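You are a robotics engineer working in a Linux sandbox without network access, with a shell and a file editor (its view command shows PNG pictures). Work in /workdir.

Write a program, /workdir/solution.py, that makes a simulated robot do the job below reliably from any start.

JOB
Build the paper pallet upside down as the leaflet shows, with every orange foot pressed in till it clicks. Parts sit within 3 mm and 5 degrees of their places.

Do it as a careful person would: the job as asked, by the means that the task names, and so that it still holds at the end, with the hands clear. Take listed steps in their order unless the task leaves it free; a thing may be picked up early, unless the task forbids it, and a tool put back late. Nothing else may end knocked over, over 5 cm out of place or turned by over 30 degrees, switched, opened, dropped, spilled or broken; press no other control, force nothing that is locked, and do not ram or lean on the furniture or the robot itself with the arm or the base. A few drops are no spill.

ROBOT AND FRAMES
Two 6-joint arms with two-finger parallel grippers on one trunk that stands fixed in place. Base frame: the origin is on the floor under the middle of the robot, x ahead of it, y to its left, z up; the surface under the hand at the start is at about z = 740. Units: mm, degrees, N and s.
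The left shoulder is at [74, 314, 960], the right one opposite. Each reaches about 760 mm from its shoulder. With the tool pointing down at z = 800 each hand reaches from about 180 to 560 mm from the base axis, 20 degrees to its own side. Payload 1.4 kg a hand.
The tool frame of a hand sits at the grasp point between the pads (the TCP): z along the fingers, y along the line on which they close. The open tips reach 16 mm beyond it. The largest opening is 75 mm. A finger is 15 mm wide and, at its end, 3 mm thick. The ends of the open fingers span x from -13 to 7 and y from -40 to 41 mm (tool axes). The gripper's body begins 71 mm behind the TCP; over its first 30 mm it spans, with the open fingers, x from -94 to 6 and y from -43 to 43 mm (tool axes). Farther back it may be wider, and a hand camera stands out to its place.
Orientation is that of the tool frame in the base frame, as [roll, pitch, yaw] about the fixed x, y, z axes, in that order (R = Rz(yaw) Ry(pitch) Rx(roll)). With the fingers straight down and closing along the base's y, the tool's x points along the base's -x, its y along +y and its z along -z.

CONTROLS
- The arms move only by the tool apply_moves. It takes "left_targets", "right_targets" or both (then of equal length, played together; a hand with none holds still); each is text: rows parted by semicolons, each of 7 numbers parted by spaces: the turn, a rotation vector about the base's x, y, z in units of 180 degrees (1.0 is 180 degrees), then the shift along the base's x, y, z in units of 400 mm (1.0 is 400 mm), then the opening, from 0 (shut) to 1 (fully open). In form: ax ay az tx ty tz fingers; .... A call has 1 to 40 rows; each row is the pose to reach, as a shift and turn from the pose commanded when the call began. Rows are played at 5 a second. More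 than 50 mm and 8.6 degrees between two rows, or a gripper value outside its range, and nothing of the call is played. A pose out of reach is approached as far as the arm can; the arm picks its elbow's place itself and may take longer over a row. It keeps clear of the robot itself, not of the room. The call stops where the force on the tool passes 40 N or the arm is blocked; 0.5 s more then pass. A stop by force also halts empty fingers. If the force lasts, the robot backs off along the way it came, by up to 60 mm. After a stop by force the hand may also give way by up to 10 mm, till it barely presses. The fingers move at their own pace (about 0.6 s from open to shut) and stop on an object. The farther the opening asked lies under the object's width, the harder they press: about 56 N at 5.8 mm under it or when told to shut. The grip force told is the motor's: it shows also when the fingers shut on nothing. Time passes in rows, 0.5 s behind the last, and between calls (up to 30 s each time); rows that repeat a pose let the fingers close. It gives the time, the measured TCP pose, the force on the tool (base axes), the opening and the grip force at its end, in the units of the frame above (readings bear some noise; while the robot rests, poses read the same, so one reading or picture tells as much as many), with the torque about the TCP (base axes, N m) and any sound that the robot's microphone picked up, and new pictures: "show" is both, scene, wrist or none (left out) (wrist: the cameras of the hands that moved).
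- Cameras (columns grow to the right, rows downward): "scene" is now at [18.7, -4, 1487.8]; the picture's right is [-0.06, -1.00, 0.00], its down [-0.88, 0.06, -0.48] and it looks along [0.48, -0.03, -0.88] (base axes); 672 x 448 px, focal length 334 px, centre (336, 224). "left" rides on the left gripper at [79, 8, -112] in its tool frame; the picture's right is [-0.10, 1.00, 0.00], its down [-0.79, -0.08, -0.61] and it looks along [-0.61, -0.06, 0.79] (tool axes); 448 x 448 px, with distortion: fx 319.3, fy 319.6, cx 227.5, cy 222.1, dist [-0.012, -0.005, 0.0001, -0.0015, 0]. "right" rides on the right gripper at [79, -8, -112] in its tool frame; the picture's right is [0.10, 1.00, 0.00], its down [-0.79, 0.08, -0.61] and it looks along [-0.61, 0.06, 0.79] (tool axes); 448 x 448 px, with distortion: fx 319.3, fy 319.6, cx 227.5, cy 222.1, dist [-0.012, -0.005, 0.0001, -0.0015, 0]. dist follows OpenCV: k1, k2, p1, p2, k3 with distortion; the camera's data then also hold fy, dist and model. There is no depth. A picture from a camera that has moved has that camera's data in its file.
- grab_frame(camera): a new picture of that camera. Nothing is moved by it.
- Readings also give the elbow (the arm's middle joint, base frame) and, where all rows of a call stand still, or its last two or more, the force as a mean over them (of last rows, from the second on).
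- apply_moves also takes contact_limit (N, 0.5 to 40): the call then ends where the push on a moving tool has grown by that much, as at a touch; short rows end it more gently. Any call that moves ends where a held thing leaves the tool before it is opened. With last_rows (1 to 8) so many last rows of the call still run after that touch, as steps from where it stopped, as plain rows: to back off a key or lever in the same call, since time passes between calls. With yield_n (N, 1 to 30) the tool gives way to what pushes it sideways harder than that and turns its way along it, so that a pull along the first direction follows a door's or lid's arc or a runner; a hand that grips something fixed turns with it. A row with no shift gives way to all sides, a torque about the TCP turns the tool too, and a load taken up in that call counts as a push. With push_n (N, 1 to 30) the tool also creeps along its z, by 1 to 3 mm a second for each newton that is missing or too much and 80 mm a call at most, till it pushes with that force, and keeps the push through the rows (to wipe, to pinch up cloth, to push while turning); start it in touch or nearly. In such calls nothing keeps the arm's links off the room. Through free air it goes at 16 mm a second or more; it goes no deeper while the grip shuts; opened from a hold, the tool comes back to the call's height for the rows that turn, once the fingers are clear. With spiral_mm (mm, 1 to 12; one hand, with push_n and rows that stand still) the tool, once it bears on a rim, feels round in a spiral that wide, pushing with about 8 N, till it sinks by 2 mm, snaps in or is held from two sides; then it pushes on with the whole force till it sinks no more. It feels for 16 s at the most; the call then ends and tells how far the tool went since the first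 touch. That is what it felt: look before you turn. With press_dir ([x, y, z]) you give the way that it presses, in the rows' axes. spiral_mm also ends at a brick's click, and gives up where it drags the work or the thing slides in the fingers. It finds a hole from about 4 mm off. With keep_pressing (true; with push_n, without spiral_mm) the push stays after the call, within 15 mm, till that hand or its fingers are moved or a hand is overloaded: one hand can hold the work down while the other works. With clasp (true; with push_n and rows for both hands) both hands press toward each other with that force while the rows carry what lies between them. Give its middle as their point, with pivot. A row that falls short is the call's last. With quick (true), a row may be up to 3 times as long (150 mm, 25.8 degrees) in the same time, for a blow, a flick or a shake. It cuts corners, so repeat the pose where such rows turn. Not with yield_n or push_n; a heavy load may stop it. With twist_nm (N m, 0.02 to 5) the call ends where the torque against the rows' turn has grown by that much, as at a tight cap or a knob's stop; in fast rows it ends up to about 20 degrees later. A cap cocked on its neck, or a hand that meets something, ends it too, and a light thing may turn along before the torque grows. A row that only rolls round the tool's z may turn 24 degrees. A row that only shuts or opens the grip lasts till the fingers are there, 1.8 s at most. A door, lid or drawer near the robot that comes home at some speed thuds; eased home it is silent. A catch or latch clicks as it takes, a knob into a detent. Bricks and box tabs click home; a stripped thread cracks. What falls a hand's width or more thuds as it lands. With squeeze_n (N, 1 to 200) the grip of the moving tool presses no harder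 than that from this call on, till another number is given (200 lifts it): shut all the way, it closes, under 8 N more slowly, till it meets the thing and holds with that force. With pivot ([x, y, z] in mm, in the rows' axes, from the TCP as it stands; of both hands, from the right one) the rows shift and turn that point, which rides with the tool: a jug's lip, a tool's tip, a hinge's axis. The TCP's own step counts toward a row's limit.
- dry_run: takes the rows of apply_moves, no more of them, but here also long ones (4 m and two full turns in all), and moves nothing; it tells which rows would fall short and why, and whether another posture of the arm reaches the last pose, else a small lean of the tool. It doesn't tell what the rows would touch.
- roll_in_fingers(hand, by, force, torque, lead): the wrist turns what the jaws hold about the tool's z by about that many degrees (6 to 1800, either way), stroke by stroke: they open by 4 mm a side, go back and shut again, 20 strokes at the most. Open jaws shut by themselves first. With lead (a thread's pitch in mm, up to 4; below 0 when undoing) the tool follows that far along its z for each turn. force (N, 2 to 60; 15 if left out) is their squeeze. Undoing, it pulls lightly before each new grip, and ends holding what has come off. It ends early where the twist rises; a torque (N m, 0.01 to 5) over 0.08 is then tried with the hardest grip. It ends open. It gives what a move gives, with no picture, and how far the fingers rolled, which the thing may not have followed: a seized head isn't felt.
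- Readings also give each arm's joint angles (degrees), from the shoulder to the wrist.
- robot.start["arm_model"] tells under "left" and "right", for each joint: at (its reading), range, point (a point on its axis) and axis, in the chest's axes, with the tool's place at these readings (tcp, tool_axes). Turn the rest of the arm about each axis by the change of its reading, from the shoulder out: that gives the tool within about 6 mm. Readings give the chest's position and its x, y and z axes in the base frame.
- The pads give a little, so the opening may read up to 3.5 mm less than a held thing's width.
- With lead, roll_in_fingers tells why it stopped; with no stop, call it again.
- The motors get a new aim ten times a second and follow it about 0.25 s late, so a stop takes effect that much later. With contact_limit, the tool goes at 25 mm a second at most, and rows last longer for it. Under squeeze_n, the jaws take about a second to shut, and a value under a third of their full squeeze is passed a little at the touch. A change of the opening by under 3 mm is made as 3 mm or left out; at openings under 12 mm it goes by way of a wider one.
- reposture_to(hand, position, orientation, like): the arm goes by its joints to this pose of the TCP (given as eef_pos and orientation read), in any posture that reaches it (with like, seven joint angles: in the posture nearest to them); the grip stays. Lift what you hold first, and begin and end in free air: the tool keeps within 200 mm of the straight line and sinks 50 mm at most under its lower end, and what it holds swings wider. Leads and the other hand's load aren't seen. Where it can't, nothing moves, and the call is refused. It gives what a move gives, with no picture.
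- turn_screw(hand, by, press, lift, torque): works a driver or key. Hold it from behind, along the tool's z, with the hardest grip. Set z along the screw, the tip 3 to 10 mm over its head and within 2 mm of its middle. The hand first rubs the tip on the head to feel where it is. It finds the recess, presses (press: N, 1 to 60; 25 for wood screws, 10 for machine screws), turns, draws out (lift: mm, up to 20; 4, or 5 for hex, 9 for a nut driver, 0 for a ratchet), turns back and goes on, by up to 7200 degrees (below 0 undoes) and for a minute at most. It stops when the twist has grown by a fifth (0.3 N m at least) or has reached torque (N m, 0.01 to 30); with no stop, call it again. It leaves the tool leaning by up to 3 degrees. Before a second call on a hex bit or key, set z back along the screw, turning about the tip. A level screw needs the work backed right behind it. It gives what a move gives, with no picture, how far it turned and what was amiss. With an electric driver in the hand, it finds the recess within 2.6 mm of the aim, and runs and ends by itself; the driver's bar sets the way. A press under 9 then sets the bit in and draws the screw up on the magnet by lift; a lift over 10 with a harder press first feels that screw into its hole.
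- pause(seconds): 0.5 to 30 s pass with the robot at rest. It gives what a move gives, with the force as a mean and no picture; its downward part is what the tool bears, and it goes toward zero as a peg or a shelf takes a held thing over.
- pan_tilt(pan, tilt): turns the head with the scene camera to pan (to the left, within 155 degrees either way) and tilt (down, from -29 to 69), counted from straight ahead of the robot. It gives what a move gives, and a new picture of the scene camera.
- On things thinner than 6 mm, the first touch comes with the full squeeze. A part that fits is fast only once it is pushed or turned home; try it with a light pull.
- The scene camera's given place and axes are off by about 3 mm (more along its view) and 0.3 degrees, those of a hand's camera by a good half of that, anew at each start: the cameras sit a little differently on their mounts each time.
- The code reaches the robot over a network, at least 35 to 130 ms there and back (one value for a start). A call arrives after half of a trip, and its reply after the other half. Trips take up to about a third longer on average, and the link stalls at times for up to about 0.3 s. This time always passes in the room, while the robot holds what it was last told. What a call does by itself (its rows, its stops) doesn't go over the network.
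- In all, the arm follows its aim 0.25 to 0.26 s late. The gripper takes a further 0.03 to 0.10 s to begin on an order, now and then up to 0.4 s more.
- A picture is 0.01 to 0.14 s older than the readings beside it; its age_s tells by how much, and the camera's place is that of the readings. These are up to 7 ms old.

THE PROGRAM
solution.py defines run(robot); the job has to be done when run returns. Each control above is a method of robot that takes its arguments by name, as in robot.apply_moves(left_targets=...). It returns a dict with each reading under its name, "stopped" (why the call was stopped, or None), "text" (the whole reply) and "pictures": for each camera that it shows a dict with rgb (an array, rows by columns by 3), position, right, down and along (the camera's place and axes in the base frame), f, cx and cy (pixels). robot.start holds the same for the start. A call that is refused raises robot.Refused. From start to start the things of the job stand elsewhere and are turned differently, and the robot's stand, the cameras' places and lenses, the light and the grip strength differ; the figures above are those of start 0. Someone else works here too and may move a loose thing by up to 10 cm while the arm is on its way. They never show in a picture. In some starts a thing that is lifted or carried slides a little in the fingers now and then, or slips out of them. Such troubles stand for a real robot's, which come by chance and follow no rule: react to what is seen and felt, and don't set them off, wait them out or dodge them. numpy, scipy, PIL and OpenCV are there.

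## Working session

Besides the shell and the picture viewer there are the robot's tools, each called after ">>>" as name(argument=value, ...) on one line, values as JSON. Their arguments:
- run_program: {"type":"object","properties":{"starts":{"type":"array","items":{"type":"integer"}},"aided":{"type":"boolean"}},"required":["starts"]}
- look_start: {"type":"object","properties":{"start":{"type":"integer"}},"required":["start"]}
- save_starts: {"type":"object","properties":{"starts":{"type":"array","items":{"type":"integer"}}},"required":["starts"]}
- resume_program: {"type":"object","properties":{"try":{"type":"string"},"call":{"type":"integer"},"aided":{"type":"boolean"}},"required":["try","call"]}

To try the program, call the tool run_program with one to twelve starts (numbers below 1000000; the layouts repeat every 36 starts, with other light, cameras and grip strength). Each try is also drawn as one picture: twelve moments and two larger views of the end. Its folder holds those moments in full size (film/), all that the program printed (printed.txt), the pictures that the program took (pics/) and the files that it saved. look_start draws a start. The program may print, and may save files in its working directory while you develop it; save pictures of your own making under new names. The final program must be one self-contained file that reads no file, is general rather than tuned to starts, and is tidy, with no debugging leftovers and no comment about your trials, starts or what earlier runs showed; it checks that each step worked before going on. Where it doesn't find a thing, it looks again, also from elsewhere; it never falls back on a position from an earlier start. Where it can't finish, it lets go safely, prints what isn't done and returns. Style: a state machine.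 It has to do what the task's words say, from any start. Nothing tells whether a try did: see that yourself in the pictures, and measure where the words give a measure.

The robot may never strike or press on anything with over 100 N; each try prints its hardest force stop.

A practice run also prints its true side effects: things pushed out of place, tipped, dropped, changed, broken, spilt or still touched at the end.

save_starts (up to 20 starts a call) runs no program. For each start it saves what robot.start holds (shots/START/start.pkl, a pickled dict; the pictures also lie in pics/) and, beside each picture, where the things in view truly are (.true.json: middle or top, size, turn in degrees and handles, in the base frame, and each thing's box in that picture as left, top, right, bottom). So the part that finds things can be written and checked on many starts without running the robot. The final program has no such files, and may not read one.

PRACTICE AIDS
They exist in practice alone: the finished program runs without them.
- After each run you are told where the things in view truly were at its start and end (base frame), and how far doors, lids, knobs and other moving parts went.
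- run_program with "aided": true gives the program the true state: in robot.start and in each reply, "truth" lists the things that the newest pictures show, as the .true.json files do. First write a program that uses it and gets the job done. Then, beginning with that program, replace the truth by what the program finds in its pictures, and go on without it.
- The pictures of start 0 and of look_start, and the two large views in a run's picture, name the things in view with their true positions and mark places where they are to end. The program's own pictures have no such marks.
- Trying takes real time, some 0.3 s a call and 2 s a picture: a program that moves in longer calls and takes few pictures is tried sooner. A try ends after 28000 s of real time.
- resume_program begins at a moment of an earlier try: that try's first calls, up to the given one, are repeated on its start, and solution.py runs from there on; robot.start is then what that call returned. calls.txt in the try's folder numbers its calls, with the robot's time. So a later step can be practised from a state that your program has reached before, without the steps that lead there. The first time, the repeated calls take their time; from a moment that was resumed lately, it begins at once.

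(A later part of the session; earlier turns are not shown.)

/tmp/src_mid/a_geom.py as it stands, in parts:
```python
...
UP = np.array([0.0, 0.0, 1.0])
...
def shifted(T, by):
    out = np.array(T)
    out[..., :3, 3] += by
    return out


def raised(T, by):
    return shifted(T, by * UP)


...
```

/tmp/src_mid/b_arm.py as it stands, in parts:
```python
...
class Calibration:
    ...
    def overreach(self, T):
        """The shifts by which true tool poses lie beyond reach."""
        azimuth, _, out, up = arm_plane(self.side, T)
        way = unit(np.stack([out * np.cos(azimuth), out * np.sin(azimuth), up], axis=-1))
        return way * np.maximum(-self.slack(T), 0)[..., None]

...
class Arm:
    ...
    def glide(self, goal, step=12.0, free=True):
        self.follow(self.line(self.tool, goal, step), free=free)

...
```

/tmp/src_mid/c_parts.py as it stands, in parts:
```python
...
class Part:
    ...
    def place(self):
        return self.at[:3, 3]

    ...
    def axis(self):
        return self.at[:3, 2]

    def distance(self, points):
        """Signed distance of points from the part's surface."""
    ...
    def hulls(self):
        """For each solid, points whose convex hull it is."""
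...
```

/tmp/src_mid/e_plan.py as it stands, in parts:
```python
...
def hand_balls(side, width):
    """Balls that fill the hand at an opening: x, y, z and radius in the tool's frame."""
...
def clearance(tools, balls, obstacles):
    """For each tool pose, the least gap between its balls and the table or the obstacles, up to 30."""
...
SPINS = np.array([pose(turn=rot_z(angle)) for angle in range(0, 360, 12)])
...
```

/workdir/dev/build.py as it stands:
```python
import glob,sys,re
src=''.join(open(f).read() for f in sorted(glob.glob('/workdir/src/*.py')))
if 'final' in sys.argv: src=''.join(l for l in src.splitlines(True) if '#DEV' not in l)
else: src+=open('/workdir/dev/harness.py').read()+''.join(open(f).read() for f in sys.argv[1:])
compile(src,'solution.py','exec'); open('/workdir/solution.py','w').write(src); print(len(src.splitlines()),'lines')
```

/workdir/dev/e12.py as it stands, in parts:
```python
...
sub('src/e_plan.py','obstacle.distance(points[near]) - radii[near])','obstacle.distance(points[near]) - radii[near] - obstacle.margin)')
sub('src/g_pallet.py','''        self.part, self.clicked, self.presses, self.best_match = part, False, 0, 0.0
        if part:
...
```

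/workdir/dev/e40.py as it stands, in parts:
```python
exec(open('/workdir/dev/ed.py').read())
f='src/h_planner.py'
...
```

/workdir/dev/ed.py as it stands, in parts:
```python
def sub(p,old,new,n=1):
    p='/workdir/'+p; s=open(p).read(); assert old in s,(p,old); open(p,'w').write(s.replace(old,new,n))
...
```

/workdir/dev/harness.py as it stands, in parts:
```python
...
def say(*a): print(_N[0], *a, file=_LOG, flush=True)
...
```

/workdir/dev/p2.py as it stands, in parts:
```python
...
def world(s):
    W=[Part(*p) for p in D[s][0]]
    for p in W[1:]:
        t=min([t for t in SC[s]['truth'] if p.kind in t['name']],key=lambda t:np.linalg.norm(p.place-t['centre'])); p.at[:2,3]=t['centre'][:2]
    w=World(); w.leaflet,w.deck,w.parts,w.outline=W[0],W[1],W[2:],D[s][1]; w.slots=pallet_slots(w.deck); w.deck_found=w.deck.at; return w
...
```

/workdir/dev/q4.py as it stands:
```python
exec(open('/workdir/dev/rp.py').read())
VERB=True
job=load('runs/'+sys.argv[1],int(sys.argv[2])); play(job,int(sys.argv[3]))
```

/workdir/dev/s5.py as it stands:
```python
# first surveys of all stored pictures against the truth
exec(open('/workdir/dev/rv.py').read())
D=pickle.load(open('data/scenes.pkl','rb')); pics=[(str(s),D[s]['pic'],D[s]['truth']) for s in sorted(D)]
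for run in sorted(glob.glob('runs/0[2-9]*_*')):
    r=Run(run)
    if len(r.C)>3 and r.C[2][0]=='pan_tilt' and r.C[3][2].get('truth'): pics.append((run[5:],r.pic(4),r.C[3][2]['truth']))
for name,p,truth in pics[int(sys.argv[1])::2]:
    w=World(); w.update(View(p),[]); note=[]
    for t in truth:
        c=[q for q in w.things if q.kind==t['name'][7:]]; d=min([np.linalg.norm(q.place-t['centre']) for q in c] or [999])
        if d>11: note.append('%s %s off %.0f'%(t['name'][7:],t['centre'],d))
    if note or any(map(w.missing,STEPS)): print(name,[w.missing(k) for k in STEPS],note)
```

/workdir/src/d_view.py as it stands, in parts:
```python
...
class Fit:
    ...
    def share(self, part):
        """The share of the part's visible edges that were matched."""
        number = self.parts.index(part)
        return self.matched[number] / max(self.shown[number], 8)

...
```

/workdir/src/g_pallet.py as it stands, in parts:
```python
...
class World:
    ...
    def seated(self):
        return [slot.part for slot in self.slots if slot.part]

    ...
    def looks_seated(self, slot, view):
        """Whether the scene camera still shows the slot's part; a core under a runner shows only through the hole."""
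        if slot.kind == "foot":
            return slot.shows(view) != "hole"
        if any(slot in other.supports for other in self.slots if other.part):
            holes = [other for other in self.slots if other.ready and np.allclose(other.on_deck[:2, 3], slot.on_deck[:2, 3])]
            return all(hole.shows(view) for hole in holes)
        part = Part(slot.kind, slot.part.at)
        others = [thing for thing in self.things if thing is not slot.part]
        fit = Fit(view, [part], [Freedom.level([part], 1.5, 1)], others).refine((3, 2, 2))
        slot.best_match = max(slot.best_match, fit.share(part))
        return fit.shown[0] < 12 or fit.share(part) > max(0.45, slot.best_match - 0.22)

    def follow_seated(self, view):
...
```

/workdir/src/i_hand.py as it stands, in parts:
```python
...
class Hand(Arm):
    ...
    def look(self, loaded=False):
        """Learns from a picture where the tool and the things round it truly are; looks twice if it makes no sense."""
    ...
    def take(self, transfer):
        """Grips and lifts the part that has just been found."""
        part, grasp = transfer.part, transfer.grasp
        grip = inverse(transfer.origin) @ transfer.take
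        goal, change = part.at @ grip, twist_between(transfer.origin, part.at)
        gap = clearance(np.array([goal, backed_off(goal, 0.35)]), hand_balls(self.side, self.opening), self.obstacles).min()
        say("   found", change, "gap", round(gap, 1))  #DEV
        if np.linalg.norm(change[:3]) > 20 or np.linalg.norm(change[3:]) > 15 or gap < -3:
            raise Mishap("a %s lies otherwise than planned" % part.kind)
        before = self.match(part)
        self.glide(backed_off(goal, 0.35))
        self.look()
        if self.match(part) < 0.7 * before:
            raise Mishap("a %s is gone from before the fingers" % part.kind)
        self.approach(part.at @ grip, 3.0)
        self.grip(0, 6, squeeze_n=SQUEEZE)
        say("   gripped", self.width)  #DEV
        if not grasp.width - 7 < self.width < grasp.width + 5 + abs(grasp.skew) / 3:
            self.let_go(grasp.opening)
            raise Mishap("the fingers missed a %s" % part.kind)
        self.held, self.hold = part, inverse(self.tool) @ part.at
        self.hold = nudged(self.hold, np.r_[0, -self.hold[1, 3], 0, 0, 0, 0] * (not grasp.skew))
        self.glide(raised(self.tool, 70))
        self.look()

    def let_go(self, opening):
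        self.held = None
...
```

```bash
cd /workdir; cat src/h_planner.py
```

```text
# ---------------------------------------------------------------- planning

RELAY_COST, RAKE_COST = 0.9, 0.6
ROLLING_RADIUS, EASY_REACH = 204.0, 570.0
MOST_DECK_SHIFT, MOST_DECK_TURN = 41.0, 18.0
GYRATIONS = {"deck": 190.0, "runner": 130.0}
RAKE_TURNS = np.array([rot_z(yaw) @ rot_y(-lean) @ DOWN @ rot_z(roll)
                       for yaw in (-20, 0, 20) for lean in range(22, 77, 6) for roll in range(-90, 91, 30)])


def dragged(board, point, by):
    """The deck or a runner as it lies once one of its points has been drawn along."""
    lever = np.cross(UP, point - board.place) / GYRATIONS[board.kind]
    shift = np.linalg.solve(np.eye(3) + np.outer(lever, lever), by)
    return Part(board.kind, nudged(board.at, np.r_[shift, 0, 0, math.degrees(lever @ shift / GYRATIONS[board.kind])]))


class Planner:
    """Chooses the next transfer: straight to a slot, by way of a free spot, or to get at a part."""

    def __init__(self, arms, world):
        self.arms, self.world = arms, world
        self.fetched = []

    def nearest_arm(self, place):
        return min(self.arms, key=lambda arm: np.linalg.norm(place - arm_base(arm.side)))

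    def stand(self, part, things, cost=0.0, grasps=None):
        obstacles = [thing for thing in things if thing is not part] + ROBOT_BODY
        return Stand(part, self.arms, grasps or GRASPS[part.kind], obstacles, cost)

    def target(self, slot, things):
        """The stand in a slot. A foot is held so that the camera sees its end and the hole."""
        stand = self.stand(Part(slot.kind, slot.release), things)
        if slot.kind == "foot":
            stand.costs += [np.inf if not -57 < grasp.lean < 15 else 0.04 * max(grasp.lean + 6, 0) for _, grasp in stand.options]
        return stand

    def free_spots(self, things, room):
        """Spots of the table with this much room round them, the roomiest of each patch, with their room."""
        spots = []
        for corner in [np.array([x, y, TABLE]) for x in (300, 440, 580) for y in range(-600, 601, 150)]:
            patch = level_grid(corner, 70, 14).reshape(-1, 3)
            gaps = np.min([thing.distance(patch + 15 * UP) for thing in things + ROBOT_BODY], axis=0)
            gaps = np.minimum(gaps, depth_inside(self.world.outline, patch) - 30)
            best = (np.minimum(gaps, room + 40) - 0.05 * np.linalg.norm(patch - corner, axis=1)).argmax()
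            if gaps[best] > room:
                spots.append((patch[best], gaps[best]))
        return spots

    def relays(self, kind):
        """Stands on the deck in which the part is upright and can be taken afresh, also by the other arm."""
        deck, things = self.world.deck, self.world.things
        lanes = [(a + b) / 2 for a, b in zip(COLUMNS, COLUMNS[1:])]
        parts = [Part(kind, deck.at @ pose((x, y, DECK_HALF[2] + RESTS[kind][0][1]), rot_z(90)))
                 for x in lanes for y in ((0,) if kind == "runner" else (-90, 0, 90))]
        others = [thing for thing in things if thing is not deck]
        return [self.stand(part, things, RELAY_COST + 0.3 * (kind == "foot")) for part in parts
                if clearance(raised(part.at, 15)[None], part_balls(part), others)[0] > 12]

    def route(self, parts, slots):
        """The cost and the first transfer of the best route from one of these parts to one of these slots."""
        things = self.world.things
        if slots[0].kind == "runner" and parts:
            base = arm_base(self.nearest_arm(np.mean([part.place for part in self.world.loose("runner")], axis=0)).side)
            slots = [max(slots, key=lambda slot: np.linalg.norm(slot.at[:3, 3] - base))]
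        targets = [self.target(slot, [thing for thing in things if [thing] != parts]) for slot in slots]
        sources = [self.stand(part, things, part.failures) for part in parts]
        sources = [source for source in sources if np.isfinite(source.costs).any()]
        cost, first = cheapest_route(sources, [], targets)
        if sources and cost > 2 * RELAY_COST + 1:
            cost, first = cheapest_route(sources, self.relays(slots[0].kind), targets)
        if first:
            first.slot = next((slot for slot in slots if np.allclose(slot.release, first.goal)), None)
        return cost, first

    def placement(self, part, arm, grasp, take, spots, others):
        """The transfer that sets the part, held at this tool pose, down on the handiest of these spots."""
        across = unit(take[:3, 1] - part.axis * (take[:3, 1] @ part.axis))
        level = np.array([np.cross(across, part.axis), across, part.axis]) @ part.at[:3, :3]
        rests = [(sense * tilt, height) for tilt, height in RESTS[part.kind][:2] for sense in ((1, -1) if tilt else (1,))]
        rests += [(180, CORE_HALF)] * (part.kind == "core")
        rests = [pose(height * UP, rot_y(tilt) @ level) for tilt, height in rests]
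        rests.append(shifted(nearest_pose(part, part.at_rest(0)), -part.place * [1, 1, 0]))
        goals = np.array([pose(spot, rot_z(turn)) @ rest for spot, _ in spots for rest in rests for turn in range(0, 360, 20)])
        puts, out = goals @ inverse(part.at) @ take, (goals[:, :3, 3] - arm_base(arm.side))[:, :2]
        costs = np.repeat([math.exp((48 - gap) / 20) for _, gap in spots], len(goals) // len(spots))
        costs += ((np.linalg.norm(out, axis=1) - 400) / 130) ** 2 + 0.4 * (1 + (unit(out) * goals[:, :2, 2]).sum(axis=1))
        lying = np.abs(goals[:, 2, 2]) < 0.5
        costs += {"core": 3.0 * lying, "foot": 1.5 * ~lying, "runner": 0}[part.kind]
        costs += 0.5 * reach_costs(arm, puts, grasp.opening, others + ROBOT_BODY)
        for best in np.argsort(costs)[:np.isfinite(costs).sum()]:
            goal, balls = goals[best][None], part_balls(part)
            if clearance(raised(goal, 2 - clearance(goal, balls, [])[0]), balls, others)[0] > 0:
                return Transfer(part, arm, grasp, take, puts[best], costs[best], goals[best])
        return None

    def spots_for(self, part, others):
        return self.free_spots(others, 60 if part.kind == "runner" else 48)

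    def set_aside(self, hand, grasp):
        """The transfer that frees a hand of what it holds, or None."""
        part = Part(hand.held.kind, hand.tool @ hand.hold)
        others = [thing for thing in self.world.things if thing is not hand.held]
        spots = self.spots_for(part, others)
        return self.placement(part, hand, grasp, hand.tool, spots, others) if spots else None

    def fetch(self, part, things, away_from=None):
        """The transfer that sets the part down where it is easy to take, or None."""
        others = [thing for thing in things if thing is not part]
        stand = Stand(part, self.arms, AWKWARD_GRASPS[part.kind], things + ROBOT_BODY)
        spots = [(spot, gap) for spot, gap in self.spots_for(part, others)
                 if away_from is None or np.linalg.norm(spot - away_from) > 200]
        best, order = None, np.argsort(stand.costs)
        for option in np.r_[order[:6], order[6:120:8]] if spots else ():
            if stand.costs[option] + 0.3 < (best.cost if best else np.inf):
                transfer = self.placement(part, *stand.options[option], stand.tools[option], spots, others)
                if transfer:
                    transfer.cost += stand.costs[option]
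                    best = transfer if best is None or transfer.cost < best.cost else best
        slide = self.runner_pull if part.kind == "runner" else self.rake
        slide = slide(part, others) if away_from is None and not (best and best.cost < 2.2) else None
        return min(filter(None, (best, slide)), key=lambda transfer: transfer.cost, default=None)

    def rake_ways(self, part, home, others):
        """Costs, directions and lengths of the best clear ways home; a lying foot rolls round in a circle."""
        lengths, ways = np.arange(15, 226, 15), []
        if part.kind == "foot" and abs(part.axis[2]) < 0.8:
            apex = pose(part.place - ROLLING_RADIUS * part.axis)
            tracks = [(unit(sense * np.cross(UP, part.axis) + 0.3 * unit(home)), 0.0,
                       [apex @ pose(turn=rot_z(sense * angle)) @ inverse(apex) @ part.at for angle in np.degrees(lengths / ROLLING_RADIUS)])
                      for sense in (-1, 1)]
        else:
            tracks = [(way, 3 * (way @ part.axis) ** 2, [shifted(part.at, length * way) for length in lengths[:6]])
                      for way in [rot_z(angle) @ unit(home) for angle in range(-48, 49, 12)]]
        for way, cost, poses in tracks:
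            gaps = clearance(raised(poses, 8), part_balls(part), others)
            clear = np.cumprod(gaps > min(gaps[0], 2) - 1).sum()
            gains = np.linalg.norm(home) - np.linalg.norm((part.place + home - np.array(poses)[:clear, :3, 3])[:, :2], axis=1)
            if clear >= 3 and gains.max() > 15:
                slow = 0.08 * max(40 - gains[:6].max(), 0) + 0.5 * max(3 - gains[0], 0)
                ways.append((cost + 30 / gains.max() + slow, way, lengths[clear - 1]))
        return sorted(ways, key=lambda way: way[0])[:2]

    def rake(self, part, others):
        """The stroke of the shut fingers, over a far part or in a core's bore, that draws it nearer; or None."""
        arm = self.nearest_arm(part.place)
        home = (arm_base(arm.side) - part.place) * [1, 1, 0]
        if np.linalg.norm(home) < 600:
            return None
        upright, balls, best = abs(part.axis[2]) > 0.8, hand_balls(arm.side, 0), None
        top = part.place + UP * (part.bounds()[1][2] - part.place[2] if upright else SOLIDS[part.kind][0][0][0])
        by_bore = upright and part.kind == "core"
        hooks = np.array([(-short, 8, 1.5 + short / 8) for short in (0, 4, 8)] if by_bore else
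                         [(behind, depth, 25 / behind - depth / 30) for behind in (32, 40, 48, 56) for depth in (3, 10, 17)])
        turns = rot_z(heading(-home)) @ RAKE_TURNS
        for way_cost, way, length in self.rake_ways(part, home, others):
            tips = np.array([pose(top - behind * way - depth * UP, turn) for behind, depth, _ in hooks for turn in turns])
            tools, (behind, depth, costs) = tips @ pose(-FINGER_END * UP), np.repeat(hooks, len(turns), axis=0).T
            costs = RAKE_COST + costs + way_cost + 0.35 * reach_costs(arm, tools, 0, others + ROBOT_BODY)
            options = np.argsort(costs)[:np.isfinite(costs).sum()]
            if len(options) and not by_bore:
                options = options[clearance(tools[options], balls, [part]) > -2]
            for option in options[:60]:
                stroke = 60 if by_bore else min(length + 15, 2 * behind[option])
                twist = np.r_[stroke * way - (21 - depth[option]) * UP, 12 * np.cross(unit(home), UP)]
                path = np.array([nudged(tips[option], share * twist) for share in np.linspace(0, 1, 13)]) @ pose(-FINGER_END * UP)
                askew = 0 if upright else (first_touch(path, balls, part) - part.place) @ part.axis * (part.axis @ unit(home))
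                cost = costs[option] + max(askew, 0) / 12
                if (cost < (best.cost if best else np.inf) and clearance(path[3::3], balls, others).min() > 1
                        and not arm.calibration.overreach(path).any()):
                    best = Transfer(part, arm, STROKE, tools[option], path[-1], cost, shifted(part.at, 0.6 * stroke * way))
        return best

    def ways_to_fetch(self, part):
        """Costs and transfers that bring a part within easy reach, or clear a neighbour out of its way."""
        things, fetch = self.world.things, self.fetch(part, self.world.things)
        again = 2.5 * self.fetched.count(part) + part.failures
        ways = [(fetch.cost + again, fetch)] if fetch else []
        if not fetch or fetch.cost + again > 4:
            others = [other for other in self.world.loose() if 0 < np.linalg.norm(other.place - part.place) < 230]
            for other in sorted(others, key=lambda other: np.linalg.norm(other.place - part.place))[:3]:
                fetch = self.fetch(other, things, part.place)
                if fetch:
                    freed = self.fetch(part, [thing for thing in things if thing is not other])
                    own = 0.5 * fetch.cost + 2.5 * self.fetched.count(other) + other.failures
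                    ways.append((own + again + (freed.cost if freed else 12), fetch))
        return ways

    def walled_in(self):
        """The loose feet that would be much harder to take once cores and runners stand on the deck."""
        world = self.world
        fixed = [thing for thing in world.things if thing.kind not in STEPS] + ROBOT_BODY
        built = [Part(slot.kind, slot.at) for slot in world.slots]

        def cost(foot, obstacles):
            return min(Stand(foot, self.arms, AWKWARD_GRASPS["foot"], obstacles + [foot]).costs.min(), 20)

        return [foot for foot in world.loose("foot") if world.deck.distance(foot.place) < 130 and foot not in self.fetched
                and cost(foot, fixed + built) > max(cost(foot, fixed) + 0.7, 1.8)]

    def in_the_way(self, slots):
        """The loose parts that lie where the parts of these slots have to go."""
        points = np.vstack([carry(raised(slot.at, up), part_balls(slot)[:, :3]) for slot in slots for up in (0, 30)])
        room = 12 if slots[0].kind == "runner" else 28
        return [part for part in self.world.loose() if part.distance(points).min() < room]

    def next_transfer(self, slots):
        """What to move next so that one of these slots gets filled, or None."""
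        fixed = [thing for thing in self.world.things if thing not in self.world.loose()]
        slots = [slot for slot in slots if np.isfinite(self.target(slot, fixed).costs).any()]
        if not slots:
            return None
        ways = [] if self.world.seated() else [way for foot in self.walled_in() for way in self.ways_to_fetch(foot)]
        ways = [way for way in ways if way[0] < 10]
        if not ways:
            parts = self.in_the_way(slots)[:1] or self.world.loose(slots[0].kind)
            ways = [self.route([part for part in parts if part.kind == slots[0].kind], slots)]
            if ways[0][0] > 6.5:
                ways += [(cost + 3.5, fetch) for part in parts for cost, fetch in self.ways_to_fetch(part)]
        cost, best = min(ways, key=lambda way: way[0])
        return best if np.isfinite(cost) else None

    def hardest_slot(self, deck, enough=20.0):
        """The cost of the hardest slot with the deck lying so, up to enough; far out, the arm also presses weakly."""
        fixed, slots, worst = [deck] + [thing for thing in self.world.things if thing.kind == "leaflet"], pallet_slots(deck), 0.0
        outs = [min(np.linalg.norm((slot.at[:3, 3] - arm_base(side))[:2]) for side in SIDES) for slot in slots]
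        for number in np.argsort(outs)[::-1]:
            worst = max(worst, (outs[number] - EASY_REACH) / 20)
            if worst < enough:
                built = [Part(slot.kind, slot.at) for slot in slots[:number]]
                worst = max(worst, self.target(slots[number], fixed + built).costs.min())
        return min(worst, enough)

    def best_pull(self, board, holes, lengths, judge, least):
        """The pull with the shut fingers in a hole of a board that the judge rates best, if below least; else None."""
        others, best = [thing for thing in self.world.things if thing is not board] + ROBOT_BODY, None
        for x, y in holes:
            hole = Part("foot", board.at @ pose((x, y, -FOOT_HALF - 3)))
            hooks = [(arm, np.vstack([grasp.tools(hole, arm.side) for grasp in PRESSES if abs(grasp.lean) < 20]))
                     for arm in self.arms]
            hooks = [(arm, tools, reach_costs(arm, tools, 0, others)) for arm, tools in hooks]
            hooks = [hook for hook in hooks if np.isfinite(hook[2]).any()]
            for way, length in itertools.product(SPINS[::2, :3, 0], lengths) if hooks else ():
                moved = dragged(board, hole.place, length * way)
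                if depth_inside(self.world.outline, carry(moved.at, np.c_[holes, np.zeros(len(holes))])).min() < 10:
                    continue
                cost = 0.004 * length + judge(moved, least - 0.004 * length)
                for arm, tools, costs in hooks if cost < least else ():
                    costs = cost + 0.03 * (costs + reach_costs(arm, shifted(tools, (length + 25) * way), 0, others))
                    if costs.min() < least:
                        least, hook = costs.min(), tools[costs.argmin()]
                        best = Transfer(board, arm, HOOK, hook, shifted(hook, length * way), least, moved.at)
        return best

    def deck_pull(self):
        """If a slot is hardly within reach, the short pull at the deck that helps most, or what clears its way; else None."""
        world = self.world
        others = [thing for thing in world.things if thing is not world.deck] + ROBOT_BODY

        def judge(deck, enough):
            change = twist_between(world.deck_found, deck.at)
            met = [other for other in others if deck.gap_to(other) < (15 if other.kind == "runner" else 3)]
            if (np.linalg.norm(change[:3]) > MOST_DECK_SHIFT or abs(change[5]) > MOST_DECK_TURN or 0.3 * len(met) > enough
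                    or any(other.kind not in STEPS for other in met)):
                return np.inf
            return 0.3 * len(met) + self.hardest_slot(deck, enough - 0.3 * len(met))

        least = self.hardest_slot(world.deck) - 0.4
        pull = self.best_pull(world.deck, HOLES, (40, 30, 20, 10), judge, least) if least > 1.5 else None
        met = [part for part in world.loose() if pull and part.failures < 2 and Part("deck", pull.goal).gap_to(part) < 3]
        return met and self.fetch(met[0], world.things, world.deck.place) or pull

    def runner_pull(self, runner, others):
        """The pull that draws a runner out to where the fingers have room to grip it, or None."""
        def judge(moved, enough):
            gaps = clearance(raised([runner.at, moved.at], 8), part_balls(runner), others)
            return np.inf if gaps[1] < min(gaps[0], 2) - 3 else 2 * RAKE_COST + self.stand(moved, others).costs.min()

        return self.best_pull(runner, [(-HOLE_OUT, 0), (HOLE_OUT, 0)], (70, 45), judge, 12.0)

    def press(self, slot):
        """The arm and the tool pose with which to press a foot, with the wrist as near above it as can be; or None."""
        stand = self.stand(slot.part, self.world.things, grasps=PRESSES)
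        wrists = np.array([arm_chain(arm.side, arm.calibration.joints(tool))[1][2]
                           for (arm, _), tool in zip(stand.options, stand.tools)])
        costs = stand.costs + ((wrists - slot.part.place)[:, :2] ** 2).sum(axis=1) / 55 ** 2
        option = costs.argmin()
        return (stand.options[option][0], stand.tools[option]) if np.isfinite(costs[option]) else None
```

```bash
cd /workdir; cat dev/ed.py; cat > dev/e1.py <<'E'
exec(open('/workdir/dev/ed.py').read())
sub('g_pallet','''        if any(slot in other.supports for other in self.slots if other.part):
            holes''','''        loaded = any(slot in other.supports for other in self.slots if other.part)
        if loaded and slot.kind == "core":
            holes''')
sub('g_pallet','''        return fit.shown[0] < 12 or fit.share(part) > max(0.45, slot.best_match - 0.22)
''','''        return fit.shown[0] < 12 or fit.share(part) > (0.3 if loaded else max(0.45, slot.best_match - 0.22))
''')
sub('i_hand','''        if np.linalg.norm(change[:3]) > 20 or np.linalg.norm(change[3:]) > 15 or gap < -3:
''','''        beyond = np.linalg.norm(self.calibration.overreach(goal))
        if np.linalg.norm(change[:3]) > 20 or np.linalg.norm(change[3:]) > 15 or gap < -3 or beyond > 6:
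''')
sub('i_hand','''        self.glide(raised(self.tool, 70))
        self.look()

    def let_go''','''        self.lift()
        self.look()

    def lift(self):
        """Lifts the held part, first drawing it out from under any runner that overhangs it."""
        points, out = np.vstack(self.held.hulls()), self.tool
        roofs = [part for part in self.world.seated() if part.kind == "runner" and part.place[2] > self.held.place[2] + 15]
        shifts = np.array([length * way for length in range(0, 61, 10) for way in SPINS[::2, :3, 0]])
        free = [all(roof.distance((points + by) * [1, 1, 0] + roof.place * UP).min() > 2 for roof in roofs) for by in shifts]
        if any(free) and not free[0]:
            tools = np.array([shifted(out, by + 3 * UP) for by in shifts[free]])
            gaps = clearance(tools, hand_balls(self.side, self.width), self.world.seated())
            out = tools[(np.linalg.norm(shifts[free], axis=1) - 5 * np.minimum(gaps, 3)).argmin()]
            say("   drawn out", (out - self.tool)[:3, 3])  #DEV
            self.glide(out, 5, free=False)
        self.glide(raised(out, 70))

    def let_go''')
E
python dev/e1.py; cat src/c_parts.py
```

```text
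def sub(p,old,new,n=1):
    p='/workdir/'+p; s=open(p).read(); assert old in s,(p,old); open(p,'w').write(s.replace(old,new,n))
def between(p,a,b,new):
    p='/workdir/'+p; s=open(p).read(); i=s.index(a); j=s.index(b,i) if b else len(s); open(p,'w').write(s[:i]+new+s[j:])


# ------------------------------------------------------------------- parts
# Each part's frame lies in its middle. Solids are (half sizes, centre height, round).

TABLE = 740.0
CORE_RADIUS, CORE_BORE, CORE_HALF = 22.0, 18.0, 30.0
SHAFT_RADIUS, FLANGE_RADIUS, FOOT_HALF, FLANGE_UNDER = 16.8, 24.0, 41.0, 29.0
DECK_HALF, RUNNER_HALF = np.array([200.0, 150, 10]), np.array([150.0, 29, 8])
COLUMNS, HOLE_OUT = (-160.0, 0.0, 160.0), 110.0
HOLES = [(x, y) for x in COLUMNS for y in (-HOLE_OUT, HOLE_OUT)]
RECESS_DEPTH, RECESS_RADIUS, DISC_RADIUS = 10.0, 23.3, 16.3
RUNNER_HOLE, CHAMFER, RUNNER_BORE_DEPTH = 18.2, 1.2, 6.0

# For each kind, the ways it can rest: the tilt of its axis and the height of its middle.
RESTS = {"deck": [(0, DECK_HALF[2])], "runner": [(0, RUNNER_HALF[2])], "core": [(0, CORE_HALF), (90, CORE_RADIUS)],
         "foot": [(0, FOOT_HALF), (84.1, 21.0), (180, FOOT_HALF)]}

SOLIDS = {
    "deck": [(DECK_HALF, 0.0, False)],
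    "runner": [(RUNNER_HALF, 0.0, False)],
    "core": [(np.array([CORE_RADIUS, CORE_RADIUS, CORE_HALF]), 0.0, True)],
    "foot": [(np.array([SHAFT_RADIUS, SHAFT_RADIUS, 35.0]), -6.0, True),
             (np.array([FLANGE_RADIUS, FLANGE_RADIUS, 6.0]), 35.0, True)],
}

# Kinds of edge, by what tells their inner side from their outer side, and the pixels by which blur shifts each.
WARM, BRIGHT, DISC, ORANGE, GLOSS, PALE, TUBE, BORE = EDGE_KINDS = range(8)
BLEED = np.array([0.2, -0.2, 0.0, 0.0, 0.1, 0.3, 0.0, -0.2])


def circle(centre, radius, count, kind, inward=False):
    angle = (np.arange(count) + 0.5) * 2 * np.pi / count
    out = np.c_[np.cos(angle), np.sin(angle), np.zeros(count)]
    return np.c_[centre + radius * out, np.cross(UP, out), -out if inward else out, np.full(count, kind)]


def segment(start, end, outward, spacing, kind):
    start, end = np.asarray(start, float), np.asarray(end, float)
    count = max(2, int(np.linalg.norm(end - start) / spacing))
    along = (np.arange(count)[:, None] + 0.5) / count
    return np.c_[start + (end - start) * along, np.tile(np.r_[unit(end - start), unit(outward), kind], (count, 1))]


def rays_hit(solids, eye, points, grow=0.0, beyond=np.inf):
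    """Which rays from the eye meet the solids, no farther than so much beyond their point."""
    way = points - eye
    reach = 1 + beyond / np.linalg.norm(way, axis=1)
    way = np.where(np.abs(way) < 1e-6, 1e-6, way)
    hit = np.zeros(len(points), bool)
    for half, height, is_round in solids:
        origin = eye - [0, 0, height]
        a, b = (-half - grow - origin) / way, (half + grow - origin) / way
        near, far = np.minimum(a, b).max(axis=1), np.maximum(a, b).min(axis=1)
        if is_round:
            square = (way[:, :2] ** 2).sum(axis=1)
            middle = -(way[:, :2] @ origin[:2]) / square
            room = middle ** 2 - (origin[:2] @ origin[:2] - (half[0] + grow) ** 2) / square
            span = np.sqrt(np.maximum(room, 0))
            near, far = np.maximum(near, middle - span), np.minimum(far, middle + span)
        hit |= (near < far) & (far > 0) & (near < reach)
    return hit


class Part:
    """A thing on the table: its kind, its pose and the solids that it fills."""

    def __init__(self, kind, at, solids=None):
        self.kind, self.at = kind, at
        self.solids = solids or SOLIDS[kind]
        self.failures, self.seen_from, self.margin = 0, None, 0.0

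    @property
    def place(self):
        return self.at[:3, 3]

    @property
    def axis(self):
        return self.at[:3, 2]

    def distance(self, points):
        """Signed distance of points from the part's surface."""
        local = (points - self.place) @ self.at[:3, :3]
        best = np.inf
        for half, height, is_round in self.solids:
            gap = np.abs(local - [0, 0, height]) - half
            if is_round:
                gap = np.stack([np.hypot(local[..., 0], local[..., 1]) - half[0], gap[..., 2]], axis=-1)
            best = np.minimum(best, np.linalg.norm(np.maximum(gap, 0), axis=-1) + np.minimum(gap.max(axis=-1), 0))
        return best

    def hulls(self):
        """For each solid, points whose convex hull it is."""
        out = []
        for half, height, is_round in self.solids:
            ring = circle(0, 1, 16, 0)[:, :2] if is_round else np.array([[1, 1], [1, -1], [-1, 1], [-1, -1]])
            points = np.array([(x, y, z) for x, y in ring for z in (-1, 1)]) * half + height * UP
            out.append(carry(self.at, points))
        return out

    def gap_to(self, other):
        """The least distance of either's corners from the other's surface."""
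        return min(first.distance(hull).min() for first, second in ((self, other), (other, self)) for hull in second.hulls())

    @property
    def bottom(self):
        return min(hull[:, 2].min() for hull in self.hulls())

    def at_rest(self, floor):
        """The pose in which the part comes to rest when it is let go on a level surface."""
        lean = angle_between(self.axis, UP)
        lean = min(lean, 180 - lean) if self.kind == "core" else lean
        tilt, height = min(RESTS[self.kind], key=lambda rest: abs(rest[0] - lean))
        way = self.axis if 0 < tilt < 180 else self.at[:3, 0]
        return pose(np.r_[self.place[:2], floor + height], rot_z(heading(way)) @ rot_y(tilt))

    def propped(self):
        """The poses, higher or with one end higher, that look much alike from where the part was first seen."""
        if self.seen_from is None:
            return []
        half = self.at[:3, 0] * RUNNER_HALF[0] if self.kind == "runner" else self.axis * FOOT_HALF
        ends = [[end + (self.seen_from - end) * up / (self.seen_from - end)[2] for up in range(-20, 61, 20)]
                for end in (self.place - half, self.place + half)]
        return [pose((a + b) / 2, swing(half, b - a) @ self.at[:3, :3]) for a in ends[0] for b in ends[1]
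                if abs(np.linalg.norm(b - a) / np.linalg.norm(2 * half) - 1) < 0.15]

    def bounds(self):
        """The lowest and the highest corner of a box round the part."""
        half = np.max([half + abs(height) * UP for half, height, _ in self.solids], axis=0)
        reach = np.abs(self.at[:3, :3]) @ half
        return self.place - reach, self.place + reach

    def hides(self, eye, points, grow, beyond):
        back = inverse(self.at)
        return rays_hit(self.solids, carry(back, eye), carry(back, points), grow, beyond)

    def edges(self, eye):
        """Points, directions, outward normals and kinds of the edges seen from the eye."""
        local_eye = carry(inverse(self.at), eye)
        rows = getattr(self, "_%s_edges" % self.kind)(local_eye)
        turn = self.at[:3, :3].T
        points, along = carry(self.at, rows[:, :3]), rows[:, 3:6] @ turn
        normal = unit(np.cross(points - eye, along))
        normal *= np.where((normal * (rows[:, 6:9] @ turn)).sum(axis=1) < 0, -1, 1)[:, None]
        return points, along, normal, rows[:, 9].astype(int)

    @staticmethod
    def _board_edges(half, eye, spacing, free_kind):
        rows = []
        for out in np.array([[1.0, 0, 0], [-1, 0, 0], [0, 1, 0], [0, -1, 0]]):
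            middle, run = (out + UP) * half, np.cross(UP, out) * (half - 3)
            wall_seen = (eye - middle) @ out > 0.1 * abs(eye[2])
            rows.append(segment(middle - run, middle + run, out, spacing, BRIGHT if wall_seen else free_kind))
        return rows

    def _deck_edges(self, eye):
        rows = self._board_edges(DECK_HALF, eye, 10, WARM)
        for hole in [np.array([x, y, DECK_HALF[2]]) for x, y in HOLES]:
            disc = circle(hole - RECESS_DEPTH * UP, DISC_RADIUS, 24, DISC, inward=True)
            at_mouth = disc[:, :3] + (eye - disc[:, :3]) * RECESS_DEPTH / (eye[2] - disc[0, 2])
            rows.append(disc[np.linalg.norm(at_mouth - hole, axis=1) < RECESS_RADIUS - 1.5])
            if np.linalg.norm(eye - hole) < 260:
                rows.append(circle(hole, RECESS_RADIUS, 24, BRIGHT, inward=True))
        return np.vstack(rows)

    def _runner_edges(self, eye):
        rows = self._board_edges(RUNNER_HALF, eye, 6, PALE)
        for x in (-HOLE_OUT, HOLE_OUT):
            rows.append(circle(np.array([x, 0, RUNNER_HALF[2] - CHAMFER / 2]), RUNNER_HOLE + CHAMFER / 2, 24, PALE, inward=True))
        return np.vstack(rows)

    def _outline(self, eye, rims, tubes, kind):
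        """The outline of a round part with these rims (height, radius) and walls (from, to, radius)."""
        rows = [circle(height * UP, radius, 32, kind) for height, radius in rims]
        away = max(np.hypot(eye[0], eye[1]), 1e-6)
        for low, high, radius in tubes:
            if away > radius + 1:
                for sense in (-1, 1):
                    out = rot_z(heading(eye) + sense * math.degrees(math.acos(radius / away)))[:, 0]
                    rows.append(segment(radius * out + low * UP, radius * out + high * UP, out, 4, kind))
        rows = np.vstack(rows)
        normal = unit(np.cross(rows[:, :3] - eye, rows[:, 3:6]))
        normal *= np.sign((normal * (rows[:, :3] - np.clip(rows[:, 2:3], -25, 35) * UP)).sum(axis=1))[:, None]
        rows[:, 6:9] = normal
        return rows[~rays_hit(self.solids, eye, rows[:, :3] + 1.4 * normal)]

    def _core_edges(self, eye):
        rows = [self._outline(eye, [(-CORE_HALF, CORE_RADIUS), (CORE_HALF, CORE_RADIUS)],
                              [(-CORE_HALF, CORE_HALF, CORE_RADIUS)], TUBE)]
        if abs(eye[2]) - CORE_HALF > 0.3 * np.hypot(eye[0], eye[1]):
            rows.append(circle(np.sign(eye[2]) * (CORE_HALF - 0.7) * UP, CORE_BORE, 28, BORE, inward=True))
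        return np.vstack(rows)

    def _foot_edges(self, eye):
        rims = [(-FOOT_HALF, SHAFT_RADIUS - 1.5), (FLANGE_UNDER, FLANGE_RADIUS), (FOOT_HALF - 1, FLANGE_RADIUS - 0.3)]
        tubes = [(-FOOT_HALF + 4, FLANGE_UNDER, SHAFT_RADIUS), (FLANGE_UNDER, FOOT_HALF - 1, FLANGE_RADIUS)]
        rows = self._outline(eye, rims, tubes, ORANGE)
        if eye[2] > FOOT_HALF:
            rows[rows[:, 2] == FOOT_HALF - 1, 9] = GLOSS
        return rowsTraceback (most recent call last):
  File "/workdir/dev/e1.py", line 2, in <module>
    sub('g_pallet','''        if any(slot in other.supports for other in self.slots if other.part):
    ~~~^^^^^^^^^^^^^^^^^^^^^^^^^^^^^^^^^^^^^^^^^^^^^^^^^^^^^^^^^^^^^^^^^^^^^^^^^^^^^^^^^^^^^^^^^^^^
                holes''','''        loaded = any(slot in other.supports for other in self.slots if other.part)
                ^^^^^^^^^^^^^^^^^^^^^^^^^^^^^^^^^^^^^^^^^^^^^^^^^^^^^^^^^^^^^^^^^^^^^^^^^^^^^^^^^^^^^^^^^^^^^^
            if loaded and slot.kind == "core":
            ^^^^^^^^^^^^^^^^^^^^^^^^^^^^^^^^^^
                holes''')
                ^^^^^^^^^
  File "<string>", line 2, in sub
FileNotFoundError: [Errno 2] No such file or directory: '/workdir/g_pallet'
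```

```bash
cd /workdir; sed -i "s#p='/workdir/'+p;#p='/workdir/'+(p if '.' in p else 'src/'+p+'.py');#" dev/ed.py; python - <<'E'
s=open('/workdir/dev/e1.py').read()
s=s.replace('''"""Lifts the held part, first drawing it out from under any runner that overhangs it."""''','''"""Lifts the held part; a lying one is first drawn out from under any runner that overhangs it."""''')
s=s.replace('''        points, out = np.vstack(self.held.hulls()), self.tool
        roofs = [part for part in self.world.seated() if part.kind == "runner" and part.place[2] > self.held.place[2] + 15]
''','''        part, out = self.held, self.tool
        points, lying = np.vstack(part.hulls()), abs(part.axis[2]) < 0.6
        roofs = [roof for roof in self.world.seated() if lying and roof.kind == "runner" and roof.place[2] > part.place[2] + 15]
''')
open('/workdir/dev/e1.py','w').write(s)
E
python dev/e1.py && python dev/build.py && python dev/q4.py 042_start200 205 224 2>&1 | grep -v "fit \|look" | tail -12 | cut -c1-200;  python dev/q4.py 042_start116 354 376 2>&1 | grep -v "fit \|look" | tail -12 | cut -c1-200
```

```text
2524 lines
   approach [-0.4  -2.66 -1.1 ]
   gripped 46.5
== set_down
   room 19.2 0.0
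   down [ 2.53  1.45  2.11  2.29 -1.34 -0.04] 1.4
== survey
deck 1.2423911253508209 0.6612903225806451
lost foot [ 251.02 -166.93  801.  ] [37.] [20.9]
kept foot [ 251.02 -166.93  801.  ]
== plan
PLAN foot right [ 251.02 -166.93  801.  ] -> [226.26 -88.97 829.  ] slot a35 l-6 s0 k0 0.2
== sight
   hover 1 miss [ 0.19  1.41 -0.33  0.14 -0.25 -0.  ] error [ 1.85  0.62  0.71  0.07 -0.19 -0.11] [-0.3 -0.5  2.1]
   peck 1 [ 1.11  1.79 21.62  0.28 -0.37  0.  ] [21.62] [ 0.9 -0.7  1.7]
== check
Trouble: a foot is not where it was let go
TROUBLE a foot is not where it was let go
== recover
== survey
deck 1.8433423927575632 1.0
found in slot foot [ 382.87 -192.32  791.  ] [35.54  2.15]
== plan
PLAN foot left [571.89 239.91 761.  ] -> [440. 286. 761.]  a35 l84 s6 k0 1.0
== sight
```

```bash
cd /workdir; (python dev/s5.py 0 > dev/o0.txt 2>&1 & python dev/s5.py 1 > dev/o1.txt 2>&1; wait); cat dev/o0.txt dev/o1.txt | cut -c1-160 | tail -30; python dev/smoke.py runs/021_start9 140 2>&1 | tail -3
```

```text
033_start118 [0, 0, 0] ['foot [438.0, 489.0, 761.0] off 11', 'foot [723.0, 503.0, 761.0] off 11', 'foot [465.0, 325.0, 761.0] off 11']
041_start128 [0, 0, 0] ['foot [666.0, 378.0, 761.0] off 12']
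3 [0, 0, 0] ['foot [536.0, 468.0, 781.0] off 35']
13 [0, 0, 0] ['foot [499.0, 225.0, 761.0] off 25']
024_start3 [0, 0, 0] ['foot [536.0, 468.0, 781.0] off 34']
025_start39 [0, 0, 0] ['foot [536.0, 468.0, 781.0] off 36', 'foot [608.0, 474.0, 781.0] off 38']
033_start111 [0, 0, 0] ['foot [536.0, 468.0, 781.0] off 34', 'foot [608.0, 474.0, 781.0] off 36']
038_start141 [0, 0, 0] ['runner [492.0, -490.0, 748.0] off 11']
Trouble: a core is not where it was
calls 131 robot s 274.3 real s 14 cpu 17
replayed
```

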